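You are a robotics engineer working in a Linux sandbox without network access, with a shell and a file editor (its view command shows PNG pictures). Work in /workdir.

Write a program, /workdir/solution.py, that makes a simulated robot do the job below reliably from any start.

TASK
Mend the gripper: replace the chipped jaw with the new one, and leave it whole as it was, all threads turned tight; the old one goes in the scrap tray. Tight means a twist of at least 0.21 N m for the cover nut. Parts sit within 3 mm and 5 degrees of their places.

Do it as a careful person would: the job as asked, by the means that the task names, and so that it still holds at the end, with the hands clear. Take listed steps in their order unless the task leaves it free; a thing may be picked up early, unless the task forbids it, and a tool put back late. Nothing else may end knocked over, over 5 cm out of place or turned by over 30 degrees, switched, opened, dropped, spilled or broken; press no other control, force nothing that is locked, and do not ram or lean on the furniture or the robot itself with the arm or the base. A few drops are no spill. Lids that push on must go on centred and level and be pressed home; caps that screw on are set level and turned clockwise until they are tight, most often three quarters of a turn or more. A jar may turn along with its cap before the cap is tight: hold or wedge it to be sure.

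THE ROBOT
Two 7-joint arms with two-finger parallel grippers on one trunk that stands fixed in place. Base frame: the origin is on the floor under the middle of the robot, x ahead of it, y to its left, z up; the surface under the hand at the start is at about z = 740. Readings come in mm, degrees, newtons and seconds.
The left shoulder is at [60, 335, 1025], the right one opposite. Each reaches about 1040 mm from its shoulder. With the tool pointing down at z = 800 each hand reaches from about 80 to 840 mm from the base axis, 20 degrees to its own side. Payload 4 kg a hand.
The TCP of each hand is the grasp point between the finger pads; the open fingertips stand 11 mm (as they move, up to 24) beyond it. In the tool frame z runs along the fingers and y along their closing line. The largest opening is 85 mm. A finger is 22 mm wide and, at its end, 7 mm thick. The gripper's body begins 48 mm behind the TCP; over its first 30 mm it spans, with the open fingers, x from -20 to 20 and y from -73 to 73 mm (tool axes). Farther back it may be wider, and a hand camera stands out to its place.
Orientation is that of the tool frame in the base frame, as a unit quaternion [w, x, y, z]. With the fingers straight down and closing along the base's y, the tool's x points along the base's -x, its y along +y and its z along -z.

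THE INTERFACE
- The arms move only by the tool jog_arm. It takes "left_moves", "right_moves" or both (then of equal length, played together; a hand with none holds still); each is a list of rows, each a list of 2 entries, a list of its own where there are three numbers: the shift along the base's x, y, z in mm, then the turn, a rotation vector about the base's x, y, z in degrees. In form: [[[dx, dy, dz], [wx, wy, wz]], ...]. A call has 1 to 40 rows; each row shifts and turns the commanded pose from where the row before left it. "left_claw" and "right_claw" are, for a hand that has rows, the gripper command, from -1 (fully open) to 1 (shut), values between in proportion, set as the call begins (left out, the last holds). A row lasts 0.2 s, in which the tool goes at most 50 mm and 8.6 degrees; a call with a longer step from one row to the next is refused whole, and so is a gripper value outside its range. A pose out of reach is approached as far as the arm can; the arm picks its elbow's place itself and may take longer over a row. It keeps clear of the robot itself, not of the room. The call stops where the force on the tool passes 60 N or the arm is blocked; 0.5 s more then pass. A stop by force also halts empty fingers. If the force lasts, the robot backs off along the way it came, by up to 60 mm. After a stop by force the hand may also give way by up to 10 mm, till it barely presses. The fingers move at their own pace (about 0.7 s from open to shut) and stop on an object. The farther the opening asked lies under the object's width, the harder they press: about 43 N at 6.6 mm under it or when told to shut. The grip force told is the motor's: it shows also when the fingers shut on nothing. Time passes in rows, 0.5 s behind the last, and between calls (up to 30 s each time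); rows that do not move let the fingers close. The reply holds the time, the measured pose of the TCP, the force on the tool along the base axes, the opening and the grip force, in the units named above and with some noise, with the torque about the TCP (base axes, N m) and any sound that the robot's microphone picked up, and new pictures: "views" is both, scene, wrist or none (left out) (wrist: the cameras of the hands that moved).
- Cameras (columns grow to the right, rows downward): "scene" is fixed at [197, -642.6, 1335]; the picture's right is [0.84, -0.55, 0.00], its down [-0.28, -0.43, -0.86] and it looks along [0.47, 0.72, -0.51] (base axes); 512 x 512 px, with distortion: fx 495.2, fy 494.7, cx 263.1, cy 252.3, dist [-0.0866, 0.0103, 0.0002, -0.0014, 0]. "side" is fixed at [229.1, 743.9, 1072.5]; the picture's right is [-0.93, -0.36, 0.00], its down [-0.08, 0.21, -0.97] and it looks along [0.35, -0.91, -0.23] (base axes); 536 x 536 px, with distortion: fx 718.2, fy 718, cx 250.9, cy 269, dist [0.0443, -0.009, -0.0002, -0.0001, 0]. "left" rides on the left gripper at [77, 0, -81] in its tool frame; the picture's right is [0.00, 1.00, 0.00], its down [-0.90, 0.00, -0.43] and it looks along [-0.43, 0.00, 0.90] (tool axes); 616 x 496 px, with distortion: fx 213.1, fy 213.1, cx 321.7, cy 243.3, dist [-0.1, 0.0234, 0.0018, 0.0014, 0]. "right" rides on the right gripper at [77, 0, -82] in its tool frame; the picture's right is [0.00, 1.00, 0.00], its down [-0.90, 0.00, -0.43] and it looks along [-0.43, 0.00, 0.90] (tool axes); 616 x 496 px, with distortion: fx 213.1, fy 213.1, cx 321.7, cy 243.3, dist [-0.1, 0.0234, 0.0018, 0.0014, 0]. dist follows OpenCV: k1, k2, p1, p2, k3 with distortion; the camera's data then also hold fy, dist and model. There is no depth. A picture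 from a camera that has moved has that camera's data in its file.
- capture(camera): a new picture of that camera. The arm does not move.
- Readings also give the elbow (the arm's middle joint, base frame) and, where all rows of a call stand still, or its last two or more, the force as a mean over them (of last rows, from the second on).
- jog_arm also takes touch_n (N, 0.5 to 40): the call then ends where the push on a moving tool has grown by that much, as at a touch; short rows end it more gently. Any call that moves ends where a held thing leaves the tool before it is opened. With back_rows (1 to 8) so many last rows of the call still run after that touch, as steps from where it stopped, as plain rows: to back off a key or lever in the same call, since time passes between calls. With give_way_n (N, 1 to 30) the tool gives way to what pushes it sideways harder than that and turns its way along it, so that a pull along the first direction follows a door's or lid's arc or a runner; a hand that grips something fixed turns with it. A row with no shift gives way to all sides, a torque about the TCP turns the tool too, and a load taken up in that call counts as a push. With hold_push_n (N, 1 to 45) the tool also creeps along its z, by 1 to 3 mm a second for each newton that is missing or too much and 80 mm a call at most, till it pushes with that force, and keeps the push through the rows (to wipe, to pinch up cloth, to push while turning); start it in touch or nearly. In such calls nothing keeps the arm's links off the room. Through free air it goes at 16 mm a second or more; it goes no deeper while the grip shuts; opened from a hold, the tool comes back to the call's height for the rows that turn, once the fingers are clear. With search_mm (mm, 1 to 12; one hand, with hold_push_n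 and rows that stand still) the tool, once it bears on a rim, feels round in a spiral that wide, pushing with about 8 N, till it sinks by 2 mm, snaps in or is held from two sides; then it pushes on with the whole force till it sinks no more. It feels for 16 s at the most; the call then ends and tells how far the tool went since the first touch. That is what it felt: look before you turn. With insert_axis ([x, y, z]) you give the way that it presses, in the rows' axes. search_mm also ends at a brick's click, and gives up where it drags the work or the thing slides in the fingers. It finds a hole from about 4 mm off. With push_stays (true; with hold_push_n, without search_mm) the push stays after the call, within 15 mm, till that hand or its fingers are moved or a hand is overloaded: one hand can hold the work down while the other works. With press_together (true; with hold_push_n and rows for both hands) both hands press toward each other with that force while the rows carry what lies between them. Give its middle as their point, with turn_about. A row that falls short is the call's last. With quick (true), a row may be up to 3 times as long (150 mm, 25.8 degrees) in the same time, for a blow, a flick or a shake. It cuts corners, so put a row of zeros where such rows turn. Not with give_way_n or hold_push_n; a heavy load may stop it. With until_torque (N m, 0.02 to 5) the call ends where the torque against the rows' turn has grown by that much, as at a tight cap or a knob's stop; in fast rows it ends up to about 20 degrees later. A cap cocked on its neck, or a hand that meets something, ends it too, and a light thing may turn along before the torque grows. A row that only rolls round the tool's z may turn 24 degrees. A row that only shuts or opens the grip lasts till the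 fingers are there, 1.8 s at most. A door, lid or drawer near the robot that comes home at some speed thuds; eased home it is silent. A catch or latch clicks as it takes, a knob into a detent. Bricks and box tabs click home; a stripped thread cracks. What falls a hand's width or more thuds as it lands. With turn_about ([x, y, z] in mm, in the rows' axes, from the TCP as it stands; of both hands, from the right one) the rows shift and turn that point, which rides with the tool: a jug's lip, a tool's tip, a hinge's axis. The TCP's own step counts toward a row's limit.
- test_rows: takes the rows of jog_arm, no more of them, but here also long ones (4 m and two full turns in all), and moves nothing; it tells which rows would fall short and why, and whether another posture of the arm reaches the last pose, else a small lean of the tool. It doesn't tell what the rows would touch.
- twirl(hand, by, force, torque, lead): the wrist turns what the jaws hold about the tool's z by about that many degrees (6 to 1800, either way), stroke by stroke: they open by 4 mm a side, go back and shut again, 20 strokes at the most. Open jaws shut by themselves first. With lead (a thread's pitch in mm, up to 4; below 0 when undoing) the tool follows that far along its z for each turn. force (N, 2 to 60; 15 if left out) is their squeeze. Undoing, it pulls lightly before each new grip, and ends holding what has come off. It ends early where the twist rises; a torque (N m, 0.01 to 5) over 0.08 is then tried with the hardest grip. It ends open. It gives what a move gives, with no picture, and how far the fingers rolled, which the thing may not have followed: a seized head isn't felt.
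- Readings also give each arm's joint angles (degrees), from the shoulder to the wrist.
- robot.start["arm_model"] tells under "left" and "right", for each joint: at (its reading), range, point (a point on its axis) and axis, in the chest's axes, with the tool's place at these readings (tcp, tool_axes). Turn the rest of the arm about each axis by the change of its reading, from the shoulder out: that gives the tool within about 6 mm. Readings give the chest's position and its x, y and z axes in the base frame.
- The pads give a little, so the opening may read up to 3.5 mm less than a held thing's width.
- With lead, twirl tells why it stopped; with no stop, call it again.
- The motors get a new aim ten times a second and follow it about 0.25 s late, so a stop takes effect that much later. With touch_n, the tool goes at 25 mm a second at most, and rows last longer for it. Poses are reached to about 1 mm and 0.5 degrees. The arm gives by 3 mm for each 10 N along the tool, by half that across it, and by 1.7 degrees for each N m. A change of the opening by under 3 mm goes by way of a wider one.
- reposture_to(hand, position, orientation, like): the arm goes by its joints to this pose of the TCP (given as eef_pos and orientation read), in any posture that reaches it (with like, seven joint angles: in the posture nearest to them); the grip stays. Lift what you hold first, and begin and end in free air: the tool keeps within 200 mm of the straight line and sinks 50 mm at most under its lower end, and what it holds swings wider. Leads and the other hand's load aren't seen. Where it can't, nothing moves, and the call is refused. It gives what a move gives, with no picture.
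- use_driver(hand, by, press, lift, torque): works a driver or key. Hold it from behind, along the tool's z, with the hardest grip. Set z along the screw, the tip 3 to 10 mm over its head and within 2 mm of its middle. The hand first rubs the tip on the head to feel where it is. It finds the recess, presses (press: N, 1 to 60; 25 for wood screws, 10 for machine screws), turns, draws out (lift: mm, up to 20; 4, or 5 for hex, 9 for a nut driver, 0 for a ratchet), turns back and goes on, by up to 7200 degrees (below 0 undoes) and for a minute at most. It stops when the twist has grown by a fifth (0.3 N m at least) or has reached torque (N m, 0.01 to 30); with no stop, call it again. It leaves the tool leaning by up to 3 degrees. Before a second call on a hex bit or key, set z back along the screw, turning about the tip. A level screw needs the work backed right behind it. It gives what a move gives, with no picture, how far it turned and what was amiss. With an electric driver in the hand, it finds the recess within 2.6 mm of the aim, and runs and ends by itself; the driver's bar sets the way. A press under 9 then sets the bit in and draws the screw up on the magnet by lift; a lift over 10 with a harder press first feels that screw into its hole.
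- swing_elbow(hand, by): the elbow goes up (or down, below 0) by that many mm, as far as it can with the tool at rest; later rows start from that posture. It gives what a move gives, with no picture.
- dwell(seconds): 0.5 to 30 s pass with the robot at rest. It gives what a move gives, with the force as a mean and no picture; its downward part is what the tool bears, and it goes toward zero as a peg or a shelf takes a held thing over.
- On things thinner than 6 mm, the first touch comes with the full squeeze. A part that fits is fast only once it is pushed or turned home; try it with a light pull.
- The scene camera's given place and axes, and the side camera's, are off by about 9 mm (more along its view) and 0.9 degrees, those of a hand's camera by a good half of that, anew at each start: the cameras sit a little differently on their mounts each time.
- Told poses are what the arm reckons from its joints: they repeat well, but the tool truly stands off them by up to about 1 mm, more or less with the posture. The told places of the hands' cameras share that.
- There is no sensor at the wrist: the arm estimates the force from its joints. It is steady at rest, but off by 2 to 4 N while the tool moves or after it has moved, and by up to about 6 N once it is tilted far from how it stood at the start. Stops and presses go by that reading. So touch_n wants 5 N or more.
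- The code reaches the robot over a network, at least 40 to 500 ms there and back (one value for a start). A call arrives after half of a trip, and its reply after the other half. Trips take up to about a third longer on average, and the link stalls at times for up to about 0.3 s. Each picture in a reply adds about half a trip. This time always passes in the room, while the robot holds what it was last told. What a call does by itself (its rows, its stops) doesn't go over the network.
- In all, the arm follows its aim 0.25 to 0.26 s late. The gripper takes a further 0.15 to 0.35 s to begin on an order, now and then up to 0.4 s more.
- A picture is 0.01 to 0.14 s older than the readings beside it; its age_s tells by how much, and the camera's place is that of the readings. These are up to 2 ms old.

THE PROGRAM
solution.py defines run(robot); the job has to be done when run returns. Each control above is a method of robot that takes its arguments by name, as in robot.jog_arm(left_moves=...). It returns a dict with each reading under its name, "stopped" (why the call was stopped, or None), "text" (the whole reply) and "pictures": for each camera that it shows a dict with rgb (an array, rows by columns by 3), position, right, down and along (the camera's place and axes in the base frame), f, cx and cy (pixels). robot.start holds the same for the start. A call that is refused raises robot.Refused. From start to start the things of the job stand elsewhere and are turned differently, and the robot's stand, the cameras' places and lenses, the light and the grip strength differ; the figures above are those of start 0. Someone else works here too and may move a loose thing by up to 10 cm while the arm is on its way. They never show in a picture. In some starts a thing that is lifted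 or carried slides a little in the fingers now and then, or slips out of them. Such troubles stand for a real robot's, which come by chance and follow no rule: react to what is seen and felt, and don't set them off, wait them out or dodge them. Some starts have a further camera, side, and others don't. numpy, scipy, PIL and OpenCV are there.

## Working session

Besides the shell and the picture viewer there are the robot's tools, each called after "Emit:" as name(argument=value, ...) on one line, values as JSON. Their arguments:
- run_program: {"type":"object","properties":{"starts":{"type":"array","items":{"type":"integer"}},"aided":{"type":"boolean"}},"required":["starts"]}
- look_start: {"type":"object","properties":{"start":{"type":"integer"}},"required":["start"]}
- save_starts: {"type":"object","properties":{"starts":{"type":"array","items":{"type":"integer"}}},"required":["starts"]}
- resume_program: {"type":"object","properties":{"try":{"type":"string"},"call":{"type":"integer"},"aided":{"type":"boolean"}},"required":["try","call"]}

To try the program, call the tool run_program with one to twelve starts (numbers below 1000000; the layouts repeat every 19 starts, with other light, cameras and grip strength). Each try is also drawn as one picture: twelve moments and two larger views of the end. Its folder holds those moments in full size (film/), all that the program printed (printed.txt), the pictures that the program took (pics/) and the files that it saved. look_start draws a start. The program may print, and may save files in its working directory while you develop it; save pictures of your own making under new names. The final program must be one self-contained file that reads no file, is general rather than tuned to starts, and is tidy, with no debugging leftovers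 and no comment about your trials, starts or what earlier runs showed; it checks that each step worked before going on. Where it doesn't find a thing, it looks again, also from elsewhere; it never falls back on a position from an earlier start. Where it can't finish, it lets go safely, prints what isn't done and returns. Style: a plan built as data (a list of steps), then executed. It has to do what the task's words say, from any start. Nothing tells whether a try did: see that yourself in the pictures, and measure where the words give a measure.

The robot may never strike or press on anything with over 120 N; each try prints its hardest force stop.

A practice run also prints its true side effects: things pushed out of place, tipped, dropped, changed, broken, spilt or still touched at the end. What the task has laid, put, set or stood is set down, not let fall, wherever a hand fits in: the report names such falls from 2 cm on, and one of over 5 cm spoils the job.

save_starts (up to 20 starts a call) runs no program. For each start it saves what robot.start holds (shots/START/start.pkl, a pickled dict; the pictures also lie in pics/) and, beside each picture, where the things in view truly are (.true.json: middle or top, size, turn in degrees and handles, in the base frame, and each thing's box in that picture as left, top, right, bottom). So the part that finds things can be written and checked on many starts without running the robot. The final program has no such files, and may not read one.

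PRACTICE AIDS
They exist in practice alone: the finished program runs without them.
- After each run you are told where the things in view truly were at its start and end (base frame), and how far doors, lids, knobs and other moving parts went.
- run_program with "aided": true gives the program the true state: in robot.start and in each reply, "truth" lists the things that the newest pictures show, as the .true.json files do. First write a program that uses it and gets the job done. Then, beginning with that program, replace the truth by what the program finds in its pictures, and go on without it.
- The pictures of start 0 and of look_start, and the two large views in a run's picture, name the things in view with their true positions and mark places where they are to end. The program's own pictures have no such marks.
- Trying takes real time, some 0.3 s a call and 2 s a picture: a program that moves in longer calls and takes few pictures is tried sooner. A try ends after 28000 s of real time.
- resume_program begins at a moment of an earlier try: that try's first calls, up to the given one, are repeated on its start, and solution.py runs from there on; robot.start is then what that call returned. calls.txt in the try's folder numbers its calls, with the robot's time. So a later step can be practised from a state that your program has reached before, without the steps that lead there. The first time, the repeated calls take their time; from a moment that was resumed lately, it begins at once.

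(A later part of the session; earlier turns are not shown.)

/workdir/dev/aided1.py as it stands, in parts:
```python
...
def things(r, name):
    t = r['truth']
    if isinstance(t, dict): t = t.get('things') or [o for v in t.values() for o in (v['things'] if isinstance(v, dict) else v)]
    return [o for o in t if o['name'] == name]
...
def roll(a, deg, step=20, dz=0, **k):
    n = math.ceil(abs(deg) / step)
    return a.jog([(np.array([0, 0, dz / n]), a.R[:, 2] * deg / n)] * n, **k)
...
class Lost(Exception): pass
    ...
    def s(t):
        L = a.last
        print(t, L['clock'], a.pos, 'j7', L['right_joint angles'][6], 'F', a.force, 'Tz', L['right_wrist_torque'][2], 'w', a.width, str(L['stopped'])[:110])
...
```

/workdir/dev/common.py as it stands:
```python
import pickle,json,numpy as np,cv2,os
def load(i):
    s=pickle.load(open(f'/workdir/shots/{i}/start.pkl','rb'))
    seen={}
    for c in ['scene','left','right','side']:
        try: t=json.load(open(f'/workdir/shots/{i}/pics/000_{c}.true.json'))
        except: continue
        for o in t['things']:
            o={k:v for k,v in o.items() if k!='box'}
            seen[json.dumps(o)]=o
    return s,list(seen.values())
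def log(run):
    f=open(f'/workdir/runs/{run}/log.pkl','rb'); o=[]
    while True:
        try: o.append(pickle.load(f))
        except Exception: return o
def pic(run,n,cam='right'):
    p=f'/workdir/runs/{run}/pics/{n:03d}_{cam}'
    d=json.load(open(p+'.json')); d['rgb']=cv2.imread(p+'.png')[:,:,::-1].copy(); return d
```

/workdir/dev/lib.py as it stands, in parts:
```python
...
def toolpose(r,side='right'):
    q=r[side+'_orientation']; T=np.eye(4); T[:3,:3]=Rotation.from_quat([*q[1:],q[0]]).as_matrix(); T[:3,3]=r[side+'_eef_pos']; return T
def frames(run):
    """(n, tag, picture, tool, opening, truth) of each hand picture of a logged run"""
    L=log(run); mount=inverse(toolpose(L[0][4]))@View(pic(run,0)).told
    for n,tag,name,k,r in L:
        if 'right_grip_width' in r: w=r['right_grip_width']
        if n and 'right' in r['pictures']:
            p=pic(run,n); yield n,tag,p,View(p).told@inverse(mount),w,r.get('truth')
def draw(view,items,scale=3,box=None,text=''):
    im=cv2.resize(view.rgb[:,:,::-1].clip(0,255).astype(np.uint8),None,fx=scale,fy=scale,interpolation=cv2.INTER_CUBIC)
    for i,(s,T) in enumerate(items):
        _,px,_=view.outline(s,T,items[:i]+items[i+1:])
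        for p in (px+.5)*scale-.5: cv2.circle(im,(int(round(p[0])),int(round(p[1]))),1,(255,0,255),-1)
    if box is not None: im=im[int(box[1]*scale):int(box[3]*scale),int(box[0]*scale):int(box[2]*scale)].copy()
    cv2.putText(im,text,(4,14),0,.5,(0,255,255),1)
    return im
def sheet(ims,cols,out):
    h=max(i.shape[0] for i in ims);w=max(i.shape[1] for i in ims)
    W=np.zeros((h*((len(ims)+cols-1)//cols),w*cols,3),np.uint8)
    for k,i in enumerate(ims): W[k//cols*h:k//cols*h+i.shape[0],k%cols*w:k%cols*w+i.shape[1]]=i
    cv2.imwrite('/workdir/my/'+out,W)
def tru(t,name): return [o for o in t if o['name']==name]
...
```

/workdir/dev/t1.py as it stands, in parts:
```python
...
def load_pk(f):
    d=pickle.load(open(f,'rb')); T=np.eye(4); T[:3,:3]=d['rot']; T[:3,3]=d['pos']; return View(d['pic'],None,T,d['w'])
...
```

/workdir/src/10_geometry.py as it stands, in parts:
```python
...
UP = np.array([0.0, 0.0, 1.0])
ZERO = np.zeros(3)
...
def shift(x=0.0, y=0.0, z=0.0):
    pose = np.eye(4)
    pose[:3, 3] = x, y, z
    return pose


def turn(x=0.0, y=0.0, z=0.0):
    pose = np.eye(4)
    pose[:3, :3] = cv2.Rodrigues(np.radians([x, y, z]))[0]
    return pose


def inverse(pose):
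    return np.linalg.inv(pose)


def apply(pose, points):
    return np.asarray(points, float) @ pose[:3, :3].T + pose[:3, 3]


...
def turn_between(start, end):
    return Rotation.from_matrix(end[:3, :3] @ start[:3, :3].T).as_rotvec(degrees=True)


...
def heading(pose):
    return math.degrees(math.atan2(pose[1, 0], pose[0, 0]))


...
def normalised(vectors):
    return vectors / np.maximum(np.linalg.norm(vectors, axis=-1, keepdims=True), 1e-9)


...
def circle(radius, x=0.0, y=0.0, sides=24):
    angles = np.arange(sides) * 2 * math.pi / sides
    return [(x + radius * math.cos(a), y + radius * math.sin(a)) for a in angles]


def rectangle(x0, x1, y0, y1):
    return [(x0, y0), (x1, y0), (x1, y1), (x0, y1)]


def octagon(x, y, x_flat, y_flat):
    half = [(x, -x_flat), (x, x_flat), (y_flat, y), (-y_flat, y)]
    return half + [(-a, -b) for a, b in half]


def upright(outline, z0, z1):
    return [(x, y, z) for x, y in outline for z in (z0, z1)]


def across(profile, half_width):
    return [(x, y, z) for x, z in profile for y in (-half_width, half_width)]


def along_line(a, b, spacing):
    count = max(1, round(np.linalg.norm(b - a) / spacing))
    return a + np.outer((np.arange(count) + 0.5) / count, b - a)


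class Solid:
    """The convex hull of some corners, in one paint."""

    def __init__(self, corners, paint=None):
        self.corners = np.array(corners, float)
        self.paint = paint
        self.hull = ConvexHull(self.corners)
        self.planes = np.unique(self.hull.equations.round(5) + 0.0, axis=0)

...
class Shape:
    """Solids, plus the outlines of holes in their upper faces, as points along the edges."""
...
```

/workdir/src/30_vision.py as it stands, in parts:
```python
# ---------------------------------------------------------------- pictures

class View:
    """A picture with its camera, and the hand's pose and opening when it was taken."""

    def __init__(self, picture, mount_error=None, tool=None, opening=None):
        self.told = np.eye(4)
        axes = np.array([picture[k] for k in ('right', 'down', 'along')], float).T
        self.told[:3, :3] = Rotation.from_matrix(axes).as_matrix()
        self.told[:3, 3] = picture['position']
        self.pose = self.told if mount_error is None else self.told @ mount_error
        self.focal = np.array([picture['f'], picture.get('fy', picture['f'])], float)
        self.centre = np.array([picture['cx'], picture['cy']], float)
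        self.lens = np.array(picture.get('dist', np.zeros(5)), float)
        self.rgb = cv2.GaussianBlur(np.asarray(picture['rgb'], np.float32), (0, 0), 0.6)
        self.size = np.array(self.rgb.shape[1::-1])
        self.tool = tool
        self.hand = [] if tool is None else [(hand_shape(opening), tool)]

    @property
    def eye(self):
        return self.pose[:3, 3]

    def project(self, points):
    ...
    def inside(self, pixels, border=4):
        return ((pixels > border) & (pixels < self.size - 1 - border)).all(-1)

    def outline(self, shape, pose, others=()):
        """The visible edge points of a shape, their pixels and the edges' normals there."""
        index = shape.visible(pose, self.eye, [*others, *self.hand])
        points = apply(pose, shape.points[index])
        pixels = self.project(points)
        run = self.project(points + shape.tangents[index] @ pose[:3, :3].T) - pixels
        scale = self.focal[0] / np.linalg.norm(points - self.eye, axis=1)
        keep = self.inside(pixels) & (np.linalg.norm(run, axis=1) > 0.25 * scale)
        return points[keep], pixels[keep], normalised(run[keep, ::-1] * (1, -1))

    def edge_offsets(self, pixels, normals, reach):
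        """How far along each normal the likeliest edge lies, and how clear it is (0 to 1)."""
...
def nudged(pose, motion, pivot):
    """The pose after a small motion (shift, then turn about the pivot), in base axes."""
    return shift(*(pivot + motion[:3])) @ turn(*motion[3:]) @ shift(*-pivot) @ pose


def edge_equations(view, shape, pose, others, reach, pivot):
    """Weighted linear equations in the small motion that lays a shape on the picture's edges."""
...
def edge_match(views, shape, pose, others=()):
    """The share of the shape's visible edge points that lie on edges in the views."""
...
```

View /workdir/my/a.png

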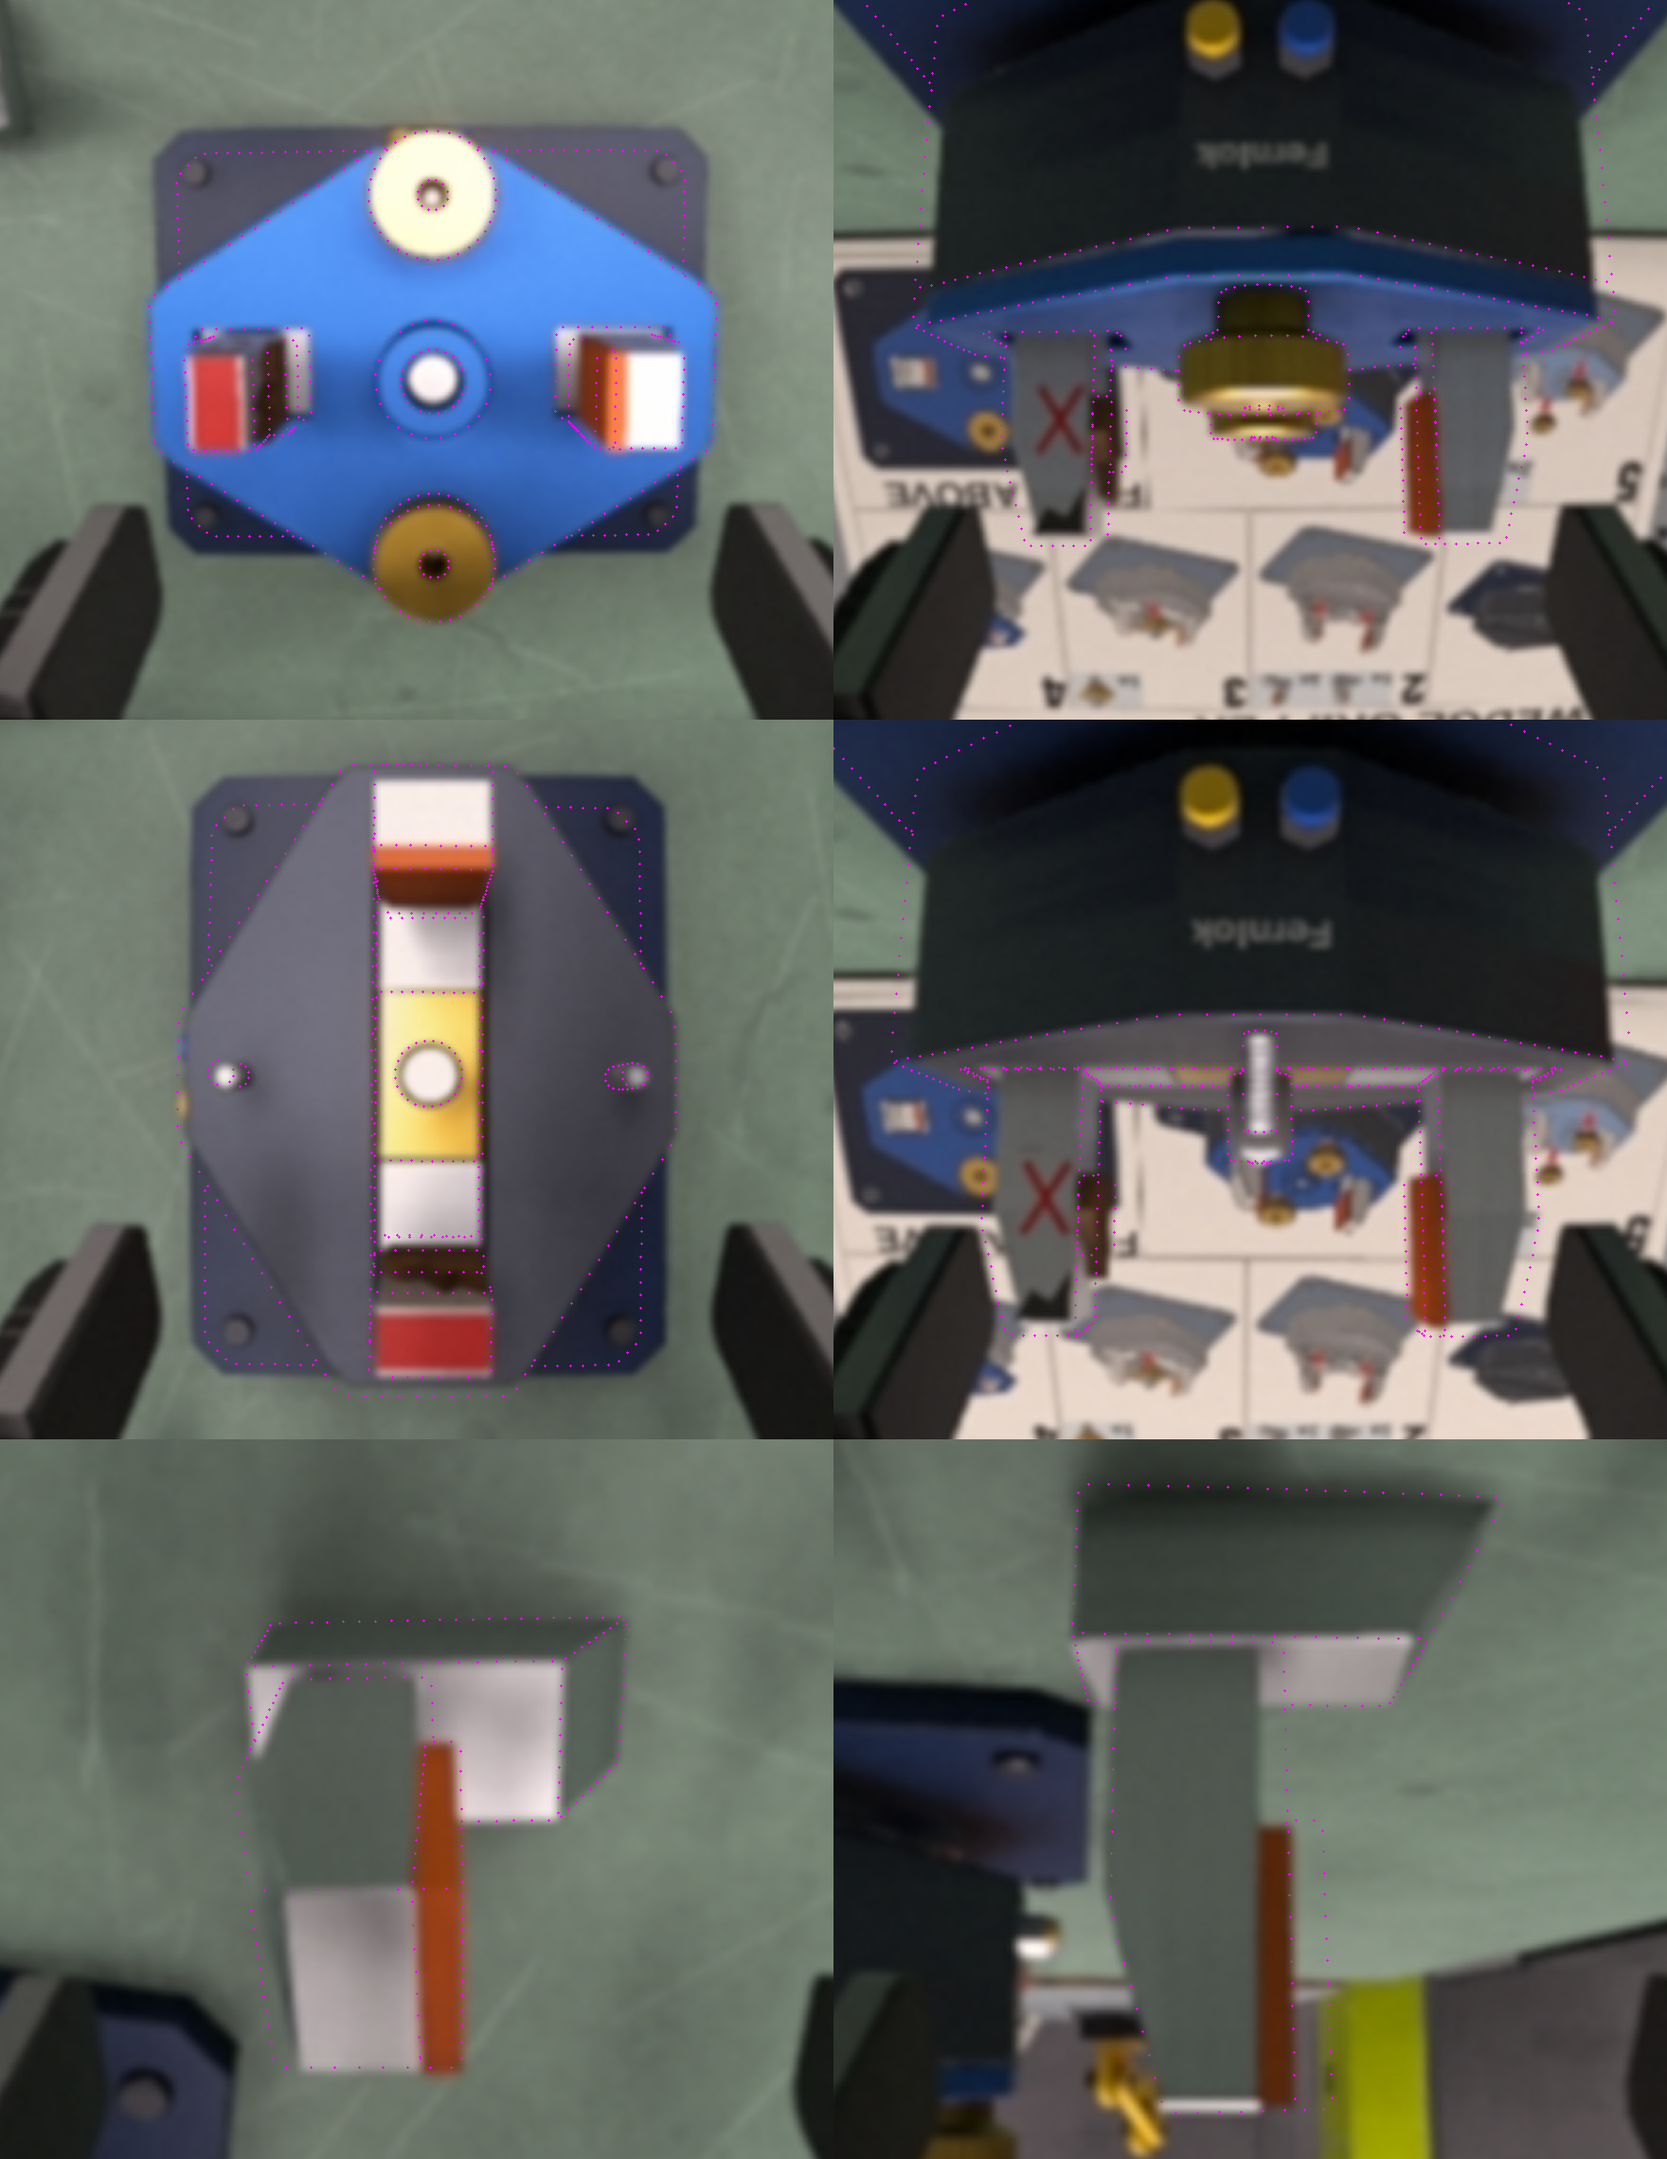

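```bash
cd /workdir/dev && cat > t2.py <<'E'
from t1 import *
from scipy.spatial import cKDTree
P=dict(px=96,py=75,pcx=9,ph=8,bx=74,by=58,bxf=20,byf=14,cx=74,cy=58,cxf=20,cyf=14,sr=2.8,sh=88,chx=63,chy=12.8,boss=14,w0=32,w1=62,wy=12,bh=7.8,sh_r=3.6,neck=8,nr=14.8,nz=10,nh=3.6,
 wt=19.5,rr=7,f0=3,f1=21,fz=50,ft=16,p0=-1,pz=42,nose=-15.5,fw=10,jw=12,ct=8)
def build(p):
    p=type('P',(),p)
    H=Shape([Solid(upright(octagon(p.px,p.py,p.py-p.pcx,p.px-p.pcx),0,p.ph)),Solid(upright(octagon(p.bx,p.by,p.bxf,p.byf),p.ph,72))]+[Solid(upright(circle(p.sr,y=s*44,sides=12),72,p.sh)) for s in(1,-1)],[(rectangle(-p.chx,p.chx,-p.chy,p.chy),72)],spacing=4)
    C=Shape([Solid(upright(octagon(p.cx,p.cy,p.cxf,p.cyf),0,p.ct)),Solid(upright(circle(p.boss),p.ct,24))],[(rectangle(p.w0,p.w1,-p.wy,p.wy),p.ct),(rectangle(-p.w1,-p.w0,-p.wy,p.wy),p.ct),(circle(p.bh),24)]+[(circle(p.sh_r,y=s*44,sides=10),p.ct) for s in(1,-1)],spacing=4)
    N=Shape([Solid(upright(circle(p.neck),0,p.nz)),Solid(upright(circle(p.nr,sides=36),p.nz,20))],[(circle(p.nh,sides=12),20)])
    W=Shape([Solid(across([(-8,18),(8,18),(p.wt,38),(-p.wt,38)],12)),Solid(upright(circle(p.rr),38,56))])
    ft=Solid(across([(-27,0),(27,0),(27,20),(p.nose,20)],p.jw)); fi=Solid(across([(p.f0,20),(p.f1,20),(p.f1,p.fz),(p.ft,74),(p.f0,74)],p.fw))
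    J=Shape([ft,fi,Solid(across(rectangle(p.p0,p.f0,p.pz,74),p.fw))])
    return dict(H=H,C=C,N=N,W=W,J=J,X=CHIPPED_JAW)
nm={id(HOUSING):'H',id(COVER):'C',id(NUT):'N',id(WEDGE):'W',id(JAW):'J',id(CHIPPED_JAW):'X'}
NJ=[(JAW,shift(489,-208,740)@turn(z=10))]
data=[(load_pk(f'../runs/003_start13/g{i}.pkl'),full) for i in range(10)]+[(load_pk(f'../runs/005_start13/g{i}.pkl'),openu) for i in range(8)]+[(load_pk(f'../runs/003_start13/j{i}.pkl'),NJ) for i in range(7)]
data=[(v,[(nm[id(s)],T) for s,T in it]) for v,it in data]
E=np.eye(4); D=np.zeros((len(data),6)); keys=list(P); nk=len(keys)
for it,reach in enumerate((8,6,5,4,3,3,2,2,2,1.5,1.5,1.5,1.5)):
    S=build(P); dS={}
    for k in keys:
        S2=build({**P,k:P[k]+.2})
        for n in S:
            a,b=S[n],S2[n]; f=lambda s:np.c_[s.points,20*np.abs(s.tangents)]
            j=cKDTree(f(b)).query(f(a))[1]; d=b.points[j]-a.points; d-=b.tangents[j]*(d*b.tangents[j]).sum(1,keepdims=True); dS[n,k]=np.clip(d/.2,-1.5,1.5)
    N=nk+6+6*len(data); AA=np.zeros((N,N)); Ab=np.zeros(N); res=[]
    for vi,(v,items) in enumerate(data):
        v.pose=nudged(v.told@E,D[vi],v.tool[:3,3]); its=[(S[n],T) for n,T in items]
        for i,(n,T) in enumerate(items):
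            if n=='X': continue
            pts,px,nr=v.outline(S[n],T,its[:i]+its[i+1:])
            if not len(pts): continue
            idx=cKDTree(apply(T,S[n].points)).query(pts)[1]
            off,cl=v.edge_offsets(px,nr,reach); w=cl/(1+(off/(.45*reach))**2)
            g=np.stack([((v.project(pts+.1*a)-px)*nr).sum(1)/.1 for a in np.eye(3)],1)
            A=np.zeros((len(pts),N))
            if it>0:
              for ki,k in enumerate(keys): A[:,ki]=((dS[n,k][idx]@T[:3,:3].T)*g).sum(1)
            A[:,nk:nk+3]=-g@v.pose[:3,:3]; A[:,nk+3:nk+6]=-np.radians(np.cross(pts-v.eye,g))@v.pose[:3,:3]
            A[:,nk+6+6*vi:nk+12+6*vi]=-np.c_[g,np.radians(np.cross(pts-v.tool[:3,3],g))]
            A*=w[:,None]; AA+=A.T@A; Ab+=A.T@(off*w); res.append(off[w>.3])
    pr=np.r_[np.zeros(nk+6),np.tile([10,10,10,100,100,100],len(data))]
    st=np.linalg.solve(AA+np.diag(pr+.3),Ab-pr*np.r_[np.zeros(nk+6),D.ravel()])
    for ki,k in enumerate(keys): P[k]+=st[ki]
    E=E@shift(*st[nk:nk+3])@turn(*st[nk+3:nk+6]); D+=st[nk+6:].reshape(-1,6)
print(np.concatenate(res).std(),{k:round(float(v),1) for k,v in P.items()},E[:3,3],turn_between(np.eye(4),E),D.std(0))
E
time python3 t2.py
```

```text
0.36510458265898627 {'px': 95.2, 'py': 75.0, 'pcx': 9.9, 'ph': 9.2, 'bx': 73.9, 'by': 57.9, 'bxf': 19.7, 'byf': 14.6, 'cx': 73.8, 'cy': 57.9, 'cxf': 20.7, 'cyf': 14.3, 'sr': 2.0, 'sh': 88.6, 'chx': 62.4, 'chy': 11.8, 'boss': 13.4, 'w0': 32.1, 'w1': 62.2, 'wy': 11.7, 'bh': 7.4, 'sh_r': 3.6, 'neck': 8.6, 'nr': 14.4, 'nz': 9.2, 'nh': 3.6, 'wt': 20.5, 'rr': 7.0, 'f0': 4.0, 'f1': 21.8, 'fz': 50.6, 'ft': 15.3, 'p0': 0.1, 'pz': 42.6, 'nose': -14.9, 'fw': 9.8, 'jw': 11.9, 'ct': 7.5} [-1.22  0.48 -4.51] [0.09 0.02 0.12] [0.21 0.25 0.21 0.05 0.06 0.02]
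real	0m17.485s
user	0m21.559s
sys	0m0.130s
```

```bash
cd /workdir && python3 - <<'E'
s=open('src/10_geometry.py').read()
a=s.index("class Solid:")
s=s[:a]+'''def level(outline, z):
    return np.array([(x, y, z) for x, y in outline], float)


class Solid:
    """The convex hull of some corners, in one paint."""

    def __init__(self, corners, paint):
        self.corners = np.array(corners, float)
        self.paint = paint
        self.hull = ConvexHull(self.corners)
        self.planes = np.unique(self.hull.equations.round(5) + 0.0, axis=0)

    def distance(self, points):
        """A lower bound of the points' distance from the solid, negative inside."""
        return (points @ self.planes[:, :3].T + self.planes[:, 3]).max(-1)

    def cast(self, eye, rays, shrink=0.0):
        """At which multiple of each ray it is met (else infinity), and that face's normal."""
        rate = rays @ self.planes[:, :3].T + 1e-9
        crossing = -(self.planes[:, :3] @ eye + self.planes[:, 3] + shrink) / rate
        entries = np.where(rate < 0, crossing, -np.inf)
        enter, leave = entries.max(-1), np.where(rate > 0, crossing, np.inf).min(-1)
        met = (enter > 0) & (enter < leave)
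        return np.where(met, enter, np.inf), self.planes[entries.argmax(-1), :3]

    def edges(self):
        """Each edge's ends and the normals of its two faces."""
        normals = self.hull.equations[:, :3]
        for i, neighbours in enumerate(self.hull.neighbors):
            for k, j in enumerate(neighbours):
                if j > i and normals[i] @ normals[j] < 0.9999:
                    a, b = self.corners[np.delete(self.hull.simplices[i], k)]
                    yield a, b, normals[i], normals[j]


class Shape:
    """Solids, and the rims of holes in their upper faces, with points along all edges."""

    def __init__(self, solids, rims=(), spacing=2.5):
        self.solids, self.rims = solids, rims
        self.corners = np.vstack([s.corners for s in solids])
        self.middle = (self.corners.min(0) + self.corners.max(0)) / 2
        self.radius = np.linalg.norm(self.corners - self.middle, axis=1).max()
        lines = [edge for solid in solids for edge in solid.edges()]
        lines += [(a, b, UP, ZERO) for rim in rims for a, b in zip(rim, np.roll(rim, 1, 0))]
        rows = np.array([(point, normalised(b - a), m, n)
                         for a, b, m, n in lines for point in along_line(a, b, spacing)])
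        self.points, self.tangents, self.normals = rows[:, 0], rows[:, 1], rows[:, 2:]
        self.sharp = (rows[:, 2] * rows[:, 3]).sum(1) < 0.7

    def distance(self, points):
        return np.min([solid.distance(points) for solid in self.solids], 0)

    def hides(self, points, eye):
        return np.any([solid.cast(eye, points - eye, 0.3)[0] < 1 for solid in self.solids], 0)

    def visible(self, pose, eye, others=()):
        """Indices of the edge points in view, past the other (shape, pose) pairs."""
        own_eye = apply(inverse(pose), eye)
        facing = np.einsum('nkj,nj->nk', self.normals, normalised(own_eye - self.points))
        outline = (facing[:, 0] > 0) != (facing[:, 1] > 0)
        index = np.flatnonzero(outline | (self.sharp & (facing.min(1) > 0.15)))
        index = index[~self.hides(self.points[index], own_eye)]
        for shape, where in others:
            back = inverse(where)
            index = index[~shape.hides(apply(back @ pose, self.points[index]), apply(back, eye))]
        return index


def merged(things, spacing):
    """One shape out of several (shape, pose) pairs."""
    return Shape([Solid(apply(pose, s.corners), s.paint) for shape, pose in things for s in shape.solids],
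                 [apply(pose, rim) for shape, pose in things for rim in shape.rims], spacing)


def clearance(shape, pose, others):
    """About the least distance from a shape to the other (shape, pose) pairs, 50 at most."""
    least = 50.0
    for other, where in others:
        between = inverse(where) @ pose
        if np.linalg.norm(apply(between, shape.middle) - other.middle) < shape.radius + other.radius + least:
            least = min(least, other.distance(apply(between, shape.points)).min(),
                        shape.distance(apply(inverse(between), other.points)).min())
    return least


def lowest(shape, pose):
    return apply(pose, shape.corners)[:, 2].min()


'''
open('src/10_geometry.py','w').write(s)
E
cat > src/20_parts.py <<'E'
# The gripper's frame lies on the bench under its middle, with x toward the chipped jaw.
# Each part's frame lies at the middle of its underside; a jaw's pad faces its -x.
BENCH_Z = 740.0
PLATE, DECK, STUD_Y = 9.0, 72.0, 44.0
BODY_OUTLINE = octagon(73.9, 57.9, 20.3, 14.4)
HOUSING = Shape(
    [Solid(upright(octagon(95, 75, 65, 85), 0, PLATE), 'housing'),
     Solid(upright(BODY_OUTLINE, PLATE, DECK), 'housing'),
     *(Solid(upright(circle(2.3, y=y, sides=12), DECK, 89), 'steel') for y in (-STUD_Y, STUD_Y))],
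    [level(rectangle(-62.5, 62.5, -12.4, 12.4), DECK)], spacing=4)
COVER = Shape(
    [Solid(upright(BODY_OUTLINE, 0, 7.7), 'blue'), Solid(upright(circle(13.6), 7.7, 24), 'blue')],
    [level(rectangle(32, 62, -11.8, 11.8), 7.7), level(rectangle(-62, -32, -11.8, 11.8), 7.7),
     level(circle(7.5), 24), *(level(circle(3.6, y=y, sides=10), 7.7) for y in (-STUD_Y, STUD_Y))],
    spacing=4)
NUT = Shape(
    [Solid(upright(circle(8.5), 0, 9.5), 'brass'), Solid(upright(circle(14.5, sides=36), 9.5, 20), 'brass')],
    [level(circle(3.6, sides=12), 20)])
WEDGE = Shape(
    [Solid(upright(circle(6), 0, 18), 'steel'),
     Solid(across([(-8.2, 18), (8.2, 18), (19.7, 38), (-19.7, 38)], 12), 'brass'),
     Solid(upright(circle(7), 38, 56), 'steel')])
JAW_BODY = [Solid(across([(-27, 0), (27, 0), (27, 20), (-15.2, 20)], 12), 'steel'),
            Solid(across([(4, 20), (21.9, 20), (21.9, 50.5), (15.4, 74), (4, 74)], 9.9), 'steel')]
JAW = Shape([*JAW_BODY, Solid(across(rectangle(0, 4, 42.6, 74), 9.9), 'orange')])
CHIPPED_JAW = Shape([*JAW_BODY, Solid(across(rectangle(0, 4, 42.6, 60), 9.9), 'brown'),
                     Solid(across(rectangle(6.5, 15, 73.8, 74.1), 9.5), 'red')])
TRAY = Shape(
    [Solid(upright(rectangle(-71, 71, -56, 56), 0, 4), 'red'),
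     *(Solid(upright(rectangle(s * 71, s * 75, -54, 54), 0, 35), 'red') for s in (-1, 1)),
     *(Solid(upright(rectangle(-69, 69, s * 56, s * 60), 0, 35), 'red') for s in (-1, 1))], spacing=5)
LEAFLET = Shape([Solid(across([(0, 0), (193, 0), (125, 265)], 215), 'paper')], spacing=12)


def fingertip(opening):
    """How far the fingertips stand beyond the TCP."""
    return math.sqrt(57 ** 2 - (opening / 2 - 6) ** 2) - 32.8


@functools.cache
def hand_of_width(opening):
    tip, y = fingertip(opening), opening / 2
    camera = apply(shift(77, 0, -81.5) @ turn(y=-25.5), upright(rectangle(-21, 21, -23, 23), -30, -0.5))
    pieces = [upright(rectangle(-22, 22, -38, 38), -80, -48), upright(circle(47, sides=12), -310, -88),
              upright(rectangle(-70, 0, -22, 22), -140, -88),
              upright(rectangle(0, 90, -48, 48), -185, -140), camera]
    for side in (-1, 1):
        links = [(11, y + 0.5, tip - 38), (11, y + 7, tip - 30), (14, y + 27, tip - 41),
                 (20, y + 31, tip - 52), (20, y + 1, tip - 44), (20, 66, -85), (20, 10, -85)]
        pieces += [upright(rectangle(-11, 11, side * y, side * (y + 7.5)), tip - 38, tip),
                   [(s * a, side * b, c) for a, b, c in links for s in (-1, 1)]]
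    return Shape([Solid(corners, 'hand') for corners in pieces], spacing=7)


def hand_shape(opening):
    return hand_of_width(round(opening))


E
python3 - <<'E'
s=open('/workdir/src/30_vision.py').read()
s=s.replace("""        self.hand = [] if tool is None else [(hand_shape(opening), tool)]
""","""        self.hand = [] if tool is None else [(finger_shape(round(opening)), tool)]
""")
s=s.replace('''    def outline(self, shape''','''    @functools.cached_property
    def pixel_rays(self):
        columns, rows = np.meshgrid(np.arange(self.size[0]), np.arange(self.size[1]))
        return self.rays(np.stack([columns, rows], -1)).reshape(*rows.shape, 3)

    def window(self, points):
        """The slices of the picture that hold the points."""
        pixels = self.project(points)
        low = np.clip(pixels.min(0) - 3, 0, self.size).astype(int)
        high = np.clip(pixels.max(0) + 4, 0, self.size).astype(int)
        return slice(low[1], high[1]), slice(low[0], high[0])

    def render(self, shape, pose, stride=1):
        """The window that a shape shows in, and there its depth and the index of its paint."""
        box = tuple(slice(s.start, s.stop, stride) for s in self.window(apply(pose, shape.points)))
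        rays = self.pixel_rays[box] @ pose[:3, :3]
        depth, paint = np.full(rays.shape[:2], np.inf), np.zeros(rays.shape[:2], int)
        for solid in shape.solids:
            here, normals = solid.cast(apply(inverse(pose), self.eye), rays)
            nearer = here < depth
            depth[nearer], paint[nearer] = here[nearer], PAINTS.index(solid.paint)
            if solid.paint == 'steel':
                mirrored = rays - 2 * normals * (rays * normals).sum(-1, keepdims=True)
                paint[nearer & (mirrored @ pose[2, :3] > 0.1)] = PAINTS.index('lit steel')
        return box, depth, paint

    def backdrop(self, things, bench_z):
        """Depth and paint of each pixel, were there only the bench, the hand and these things."""
        depth = (bench_z - 10 - self.eye[2]) / np.minimum(self.pixel_rays[..., 2], -1e-3)
        paint = np.zeros(depth.shape, int)
        for shape, pose in [*things, *self.hand]:
            box, here, its_paint = self.render(shape, pose)
            nearer = here < depth[box]
            depth[box][nearer], paint[box][nearer] = here[nearer], its_paint[nearer]
        return depth, paint

    def outline(self, shape''')
s=s.replace("class View:","PAINTS = ['bench', 'housing', 'steel', 'lit steel', 'blue', 'brass', 'orange', 'brown', 'red', 'paper', 'hand']\n\n\nclass View:")
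s+='''def calibrate(views, shape, pose):
    """Fit how the hand camera sits on its mount, and a level shape's pose, to views from all round."""
    mount_error = np.eye(4)
    for reach in (9, 8, 7, 6, 5, 4, 3, 3, 2, 2, 2, 1.5, 1.5, 1.5):
        rows = []
        for view in views:
            view.pose = view.told @ mount_error
            rates, offsets = edge_equations(view, shape, pose, (), reach, pose[:3, 3])
            about_eye = rates[:, 3:] + np.radians(np.cross(pose[:3, 3] - view.eye, rates[:, :3]))
            axes = view.pose[:3, :3]
            rows.append(np.c_[rates[:, [0, 1, 2, 5]], -rates[:, :3] @ axes, -about_eye @ axes, offsets])
        rows = np.vstack(rows)
        rates, offsets = rows[:, :-1], rows[:, -1]
        step = np.linalg.solve(rates.T @ rates + reach * np.eye(10), rates.T @ offsets) * 1.2
        pose = nudged(pose, np.r_[step[:3], 0, 0, step[3]], pose[:3, 3])
        mount_error = mount_error @ shift(*step[4:7]) @ turn(*step[7:])
    for view in views:
        view.pose = view.told @ mount_error
    return mount_error, pose


'''
open('/workdir/src/30_vision.py','w').write(s)
s=open('/workdir/src/20_parts.py').read()
a=s.index('@functools.cache')
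s=s[:a]+'''@functools.cache
def finger_shape(opening):
    """The palm and the fingers, in the tool's frame."""
    tip, y = fingertip(opening), opening / 2
    pieces = [upright(rectangle(-22, 22, -38, 38), -80, -48)]
    for side in (-1, 1):
        links = [(11, y + 0.5, tip - 38), (11, y + 7, tip - 30), (14, y + 27, tip - 41),
                 (20, y + 31, tip - 52), (20, y + 1, tip - 44), (20, 66, -85), (20, 10, -85)]
        pieces += [upright(rectangle(-11, 11, side * y, side * (y + 7.5)), tip - 38, tip),
                   [(s * a, side * b, c) for a, b, c in links for s in (-1, 1)]]
    return Shape([Solid(corners, 'hand') for corners in pieces], spacing=5)


# The rest of the hand: wrist, connector, wrist sensor and camera.
WRIST = Shape([Solid(corners, 'hand') for corners in (
    upright(circle(47, sides=12), -310, -88),
    upright(rectangle(-70, 0, -22, 22), -140, -88),
    upright(rectangle(0, 90, -48, 48), -185, -140),
    apply(shift(77, 0, -81.5) @ turn(y=-25.5), upright(rectangle(-21, 21, -23, 23), -30, 0)))], spacing=10)


'''
open('/workdir/src/20_parts.py','w').write(s)
E
cat >> dev/lib.py <<'E'
SE={'good':(JAW,turn(z=180)@shift(35,0,52)),'old':(CHIPPED_JAW,shift(35,0,52)),'wedge':(WEDGE,shift(z=34)),'cover':(COVER,shift(z=72)),'n1':(NUT,shift(0,44,80)),'n2':(NUT,shift(0,-44,80))}
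WHOLE=merged([(HOUSING,np.eye(4)),*SE.values()],4)
SH={'gripper jaw':JAW,'new jaw':JAW,'chipped jaw':CHIPPED_JAW,'drive wedge':WEDGE,'gripper cover':COVER,'cover nut':NUT,'scrap tray':TRAY}
def true_things(t):
    o=[]
    for x in t:
        if x['name'] in SH: s=SH[x['name']]; o.append((x['name'],s,shift(*x['centre'])@turn(z=x['yaw'])@shift(*-s.middle)))
        if x['name']=='leaflet': o.append(('leaflet',LEAFLET,shift(*x['centre'])@turn(z=x['yaw']+90)@shift(*-LEAFLET.middle)))
    return o
def run_calib(run):
    F=list(frames(run)); c=tru(log(run)[0][4]['truth'],'gripper cover')[0]['centre']; U=shift(c[0],c[1],740)@turn(z=-90)
    V=[View(p,None,T,w) for n,tag,p,T,w,t in F if tag=='calib']
    E,U2=calibrate(V,WHOLE,shift(3,-3,1)@U@turn(z=2))
    return F,V,E,U,U2
E
cat > dev/t3.py <<'E'
from lib import *
import time
S={}
ims=[]
for s in (0,1,3,5,7,8,12,17):
    t0=time.time(); F,V,E,U,U2=run_calib(f'008_start{s}')
    print(s,E[:3,3],turn_between(np.eye(4),E),(U2-U)[:3,3],round(heading(U2),2),round(edge_match(V,WHOLE,U2),2),round(time.time()-t0,1),end=' ')
    px=[];pa=[]
    for n,tag,p,T,w,t in F[::2]:
        if tag=='lost': continue
        v=View(p,E,T,w); th=[(a,b) for _,a,b in true_things(t)]+[(HOUSING,U)]
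        d,pt=v.backdrop(th,740); pt=pt.astype(np.uint8); k=np.ones((3,3),np.uint8)
        ok=cv2.erode(pt,k)==cv2.dilate(pt,k)
        P=v.eye+v.pixel_rays*d[...,None]; ok&=(pt>0)|((P[...,0]>330)&(P[...,0]<720)&(abs(P[...,1]+100)<350))
        ok&=~np.isin(pt,(0,9,10))|(np.random.rand(*pt.shape)<.05)
        px.append(v.rgb[ok]);pa.append(pt[ok])
    px=np.concatenate(px);pa=np.concatenate(pa); print(np.median(px[pa==0],0),round(time.time()-t0,1))
    S[s]=[px[pa==i][np.random.permutation((pa==i).sum())[:6000]] for i in range(11)]
pickle.dump(S,open('colours.pkl','wb'))
st,_=load(1); v=View(st['pictures']['scene']); T=toolpose(st); ims.append(draw(v,[(WRIST,T),(finger_shape(85),T)],3,(70,20,320,290)))
st,_=load(0); v=View(st['pictures']['side']); T=toolpose(st,'left'); ims.append(draw(v,[(WRIST,T),(finger_shape(85),T)],3,(70,0,320,200)))
n,tag,p,T,w,t=[f for f in F if f[1]=='wedge_over'][0]; v=View(p,E,None,w); ims.append(draw(v,[(finger_shape(14),T)]+[(a,b) for _,a,b in true_things(t)],3,(195,180,445,450)))
sheet(ims,3,'a.png')
E
cd dev; python3 t3.py
```

```text
Traceback (most recent call last):
  File "/workdir/dev/t3.py", line 6, in <module>
    t0=time.time(); F,V,E,U,U2=run_calib(f'008_start{s}')
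                               ~~~~~~~~~^^^^^^^^^^^^^^^^^
  File "/workdir/dev/lib.py", line 38, in run_calib
    F=list(frames(run)); c=tru(log(run)[0][4]['truth'],'gripper cover')[0]['centre']; U=shift(c[0],c[1],740)@turn(z=-90)
  File "/workdir/dev/lib.py", line 12, in frames
    p=pic(run,n); yield n,tag,p,View(p).told@inverse(mount),w,r.get('truth')
  File "/workdir/dev/common.py", line 19, in pic
    d=json.load(open(p+'.json')); d['rgb']=cv2.imread(p+'.png')[:,:,::-1].copy(); return d
                ~~~~^^^^^^^^^^^
FileNotFoundError: [Errno 2] No such file or directory: '/workdir/runs/008_start0/pics/003_right.json'
```

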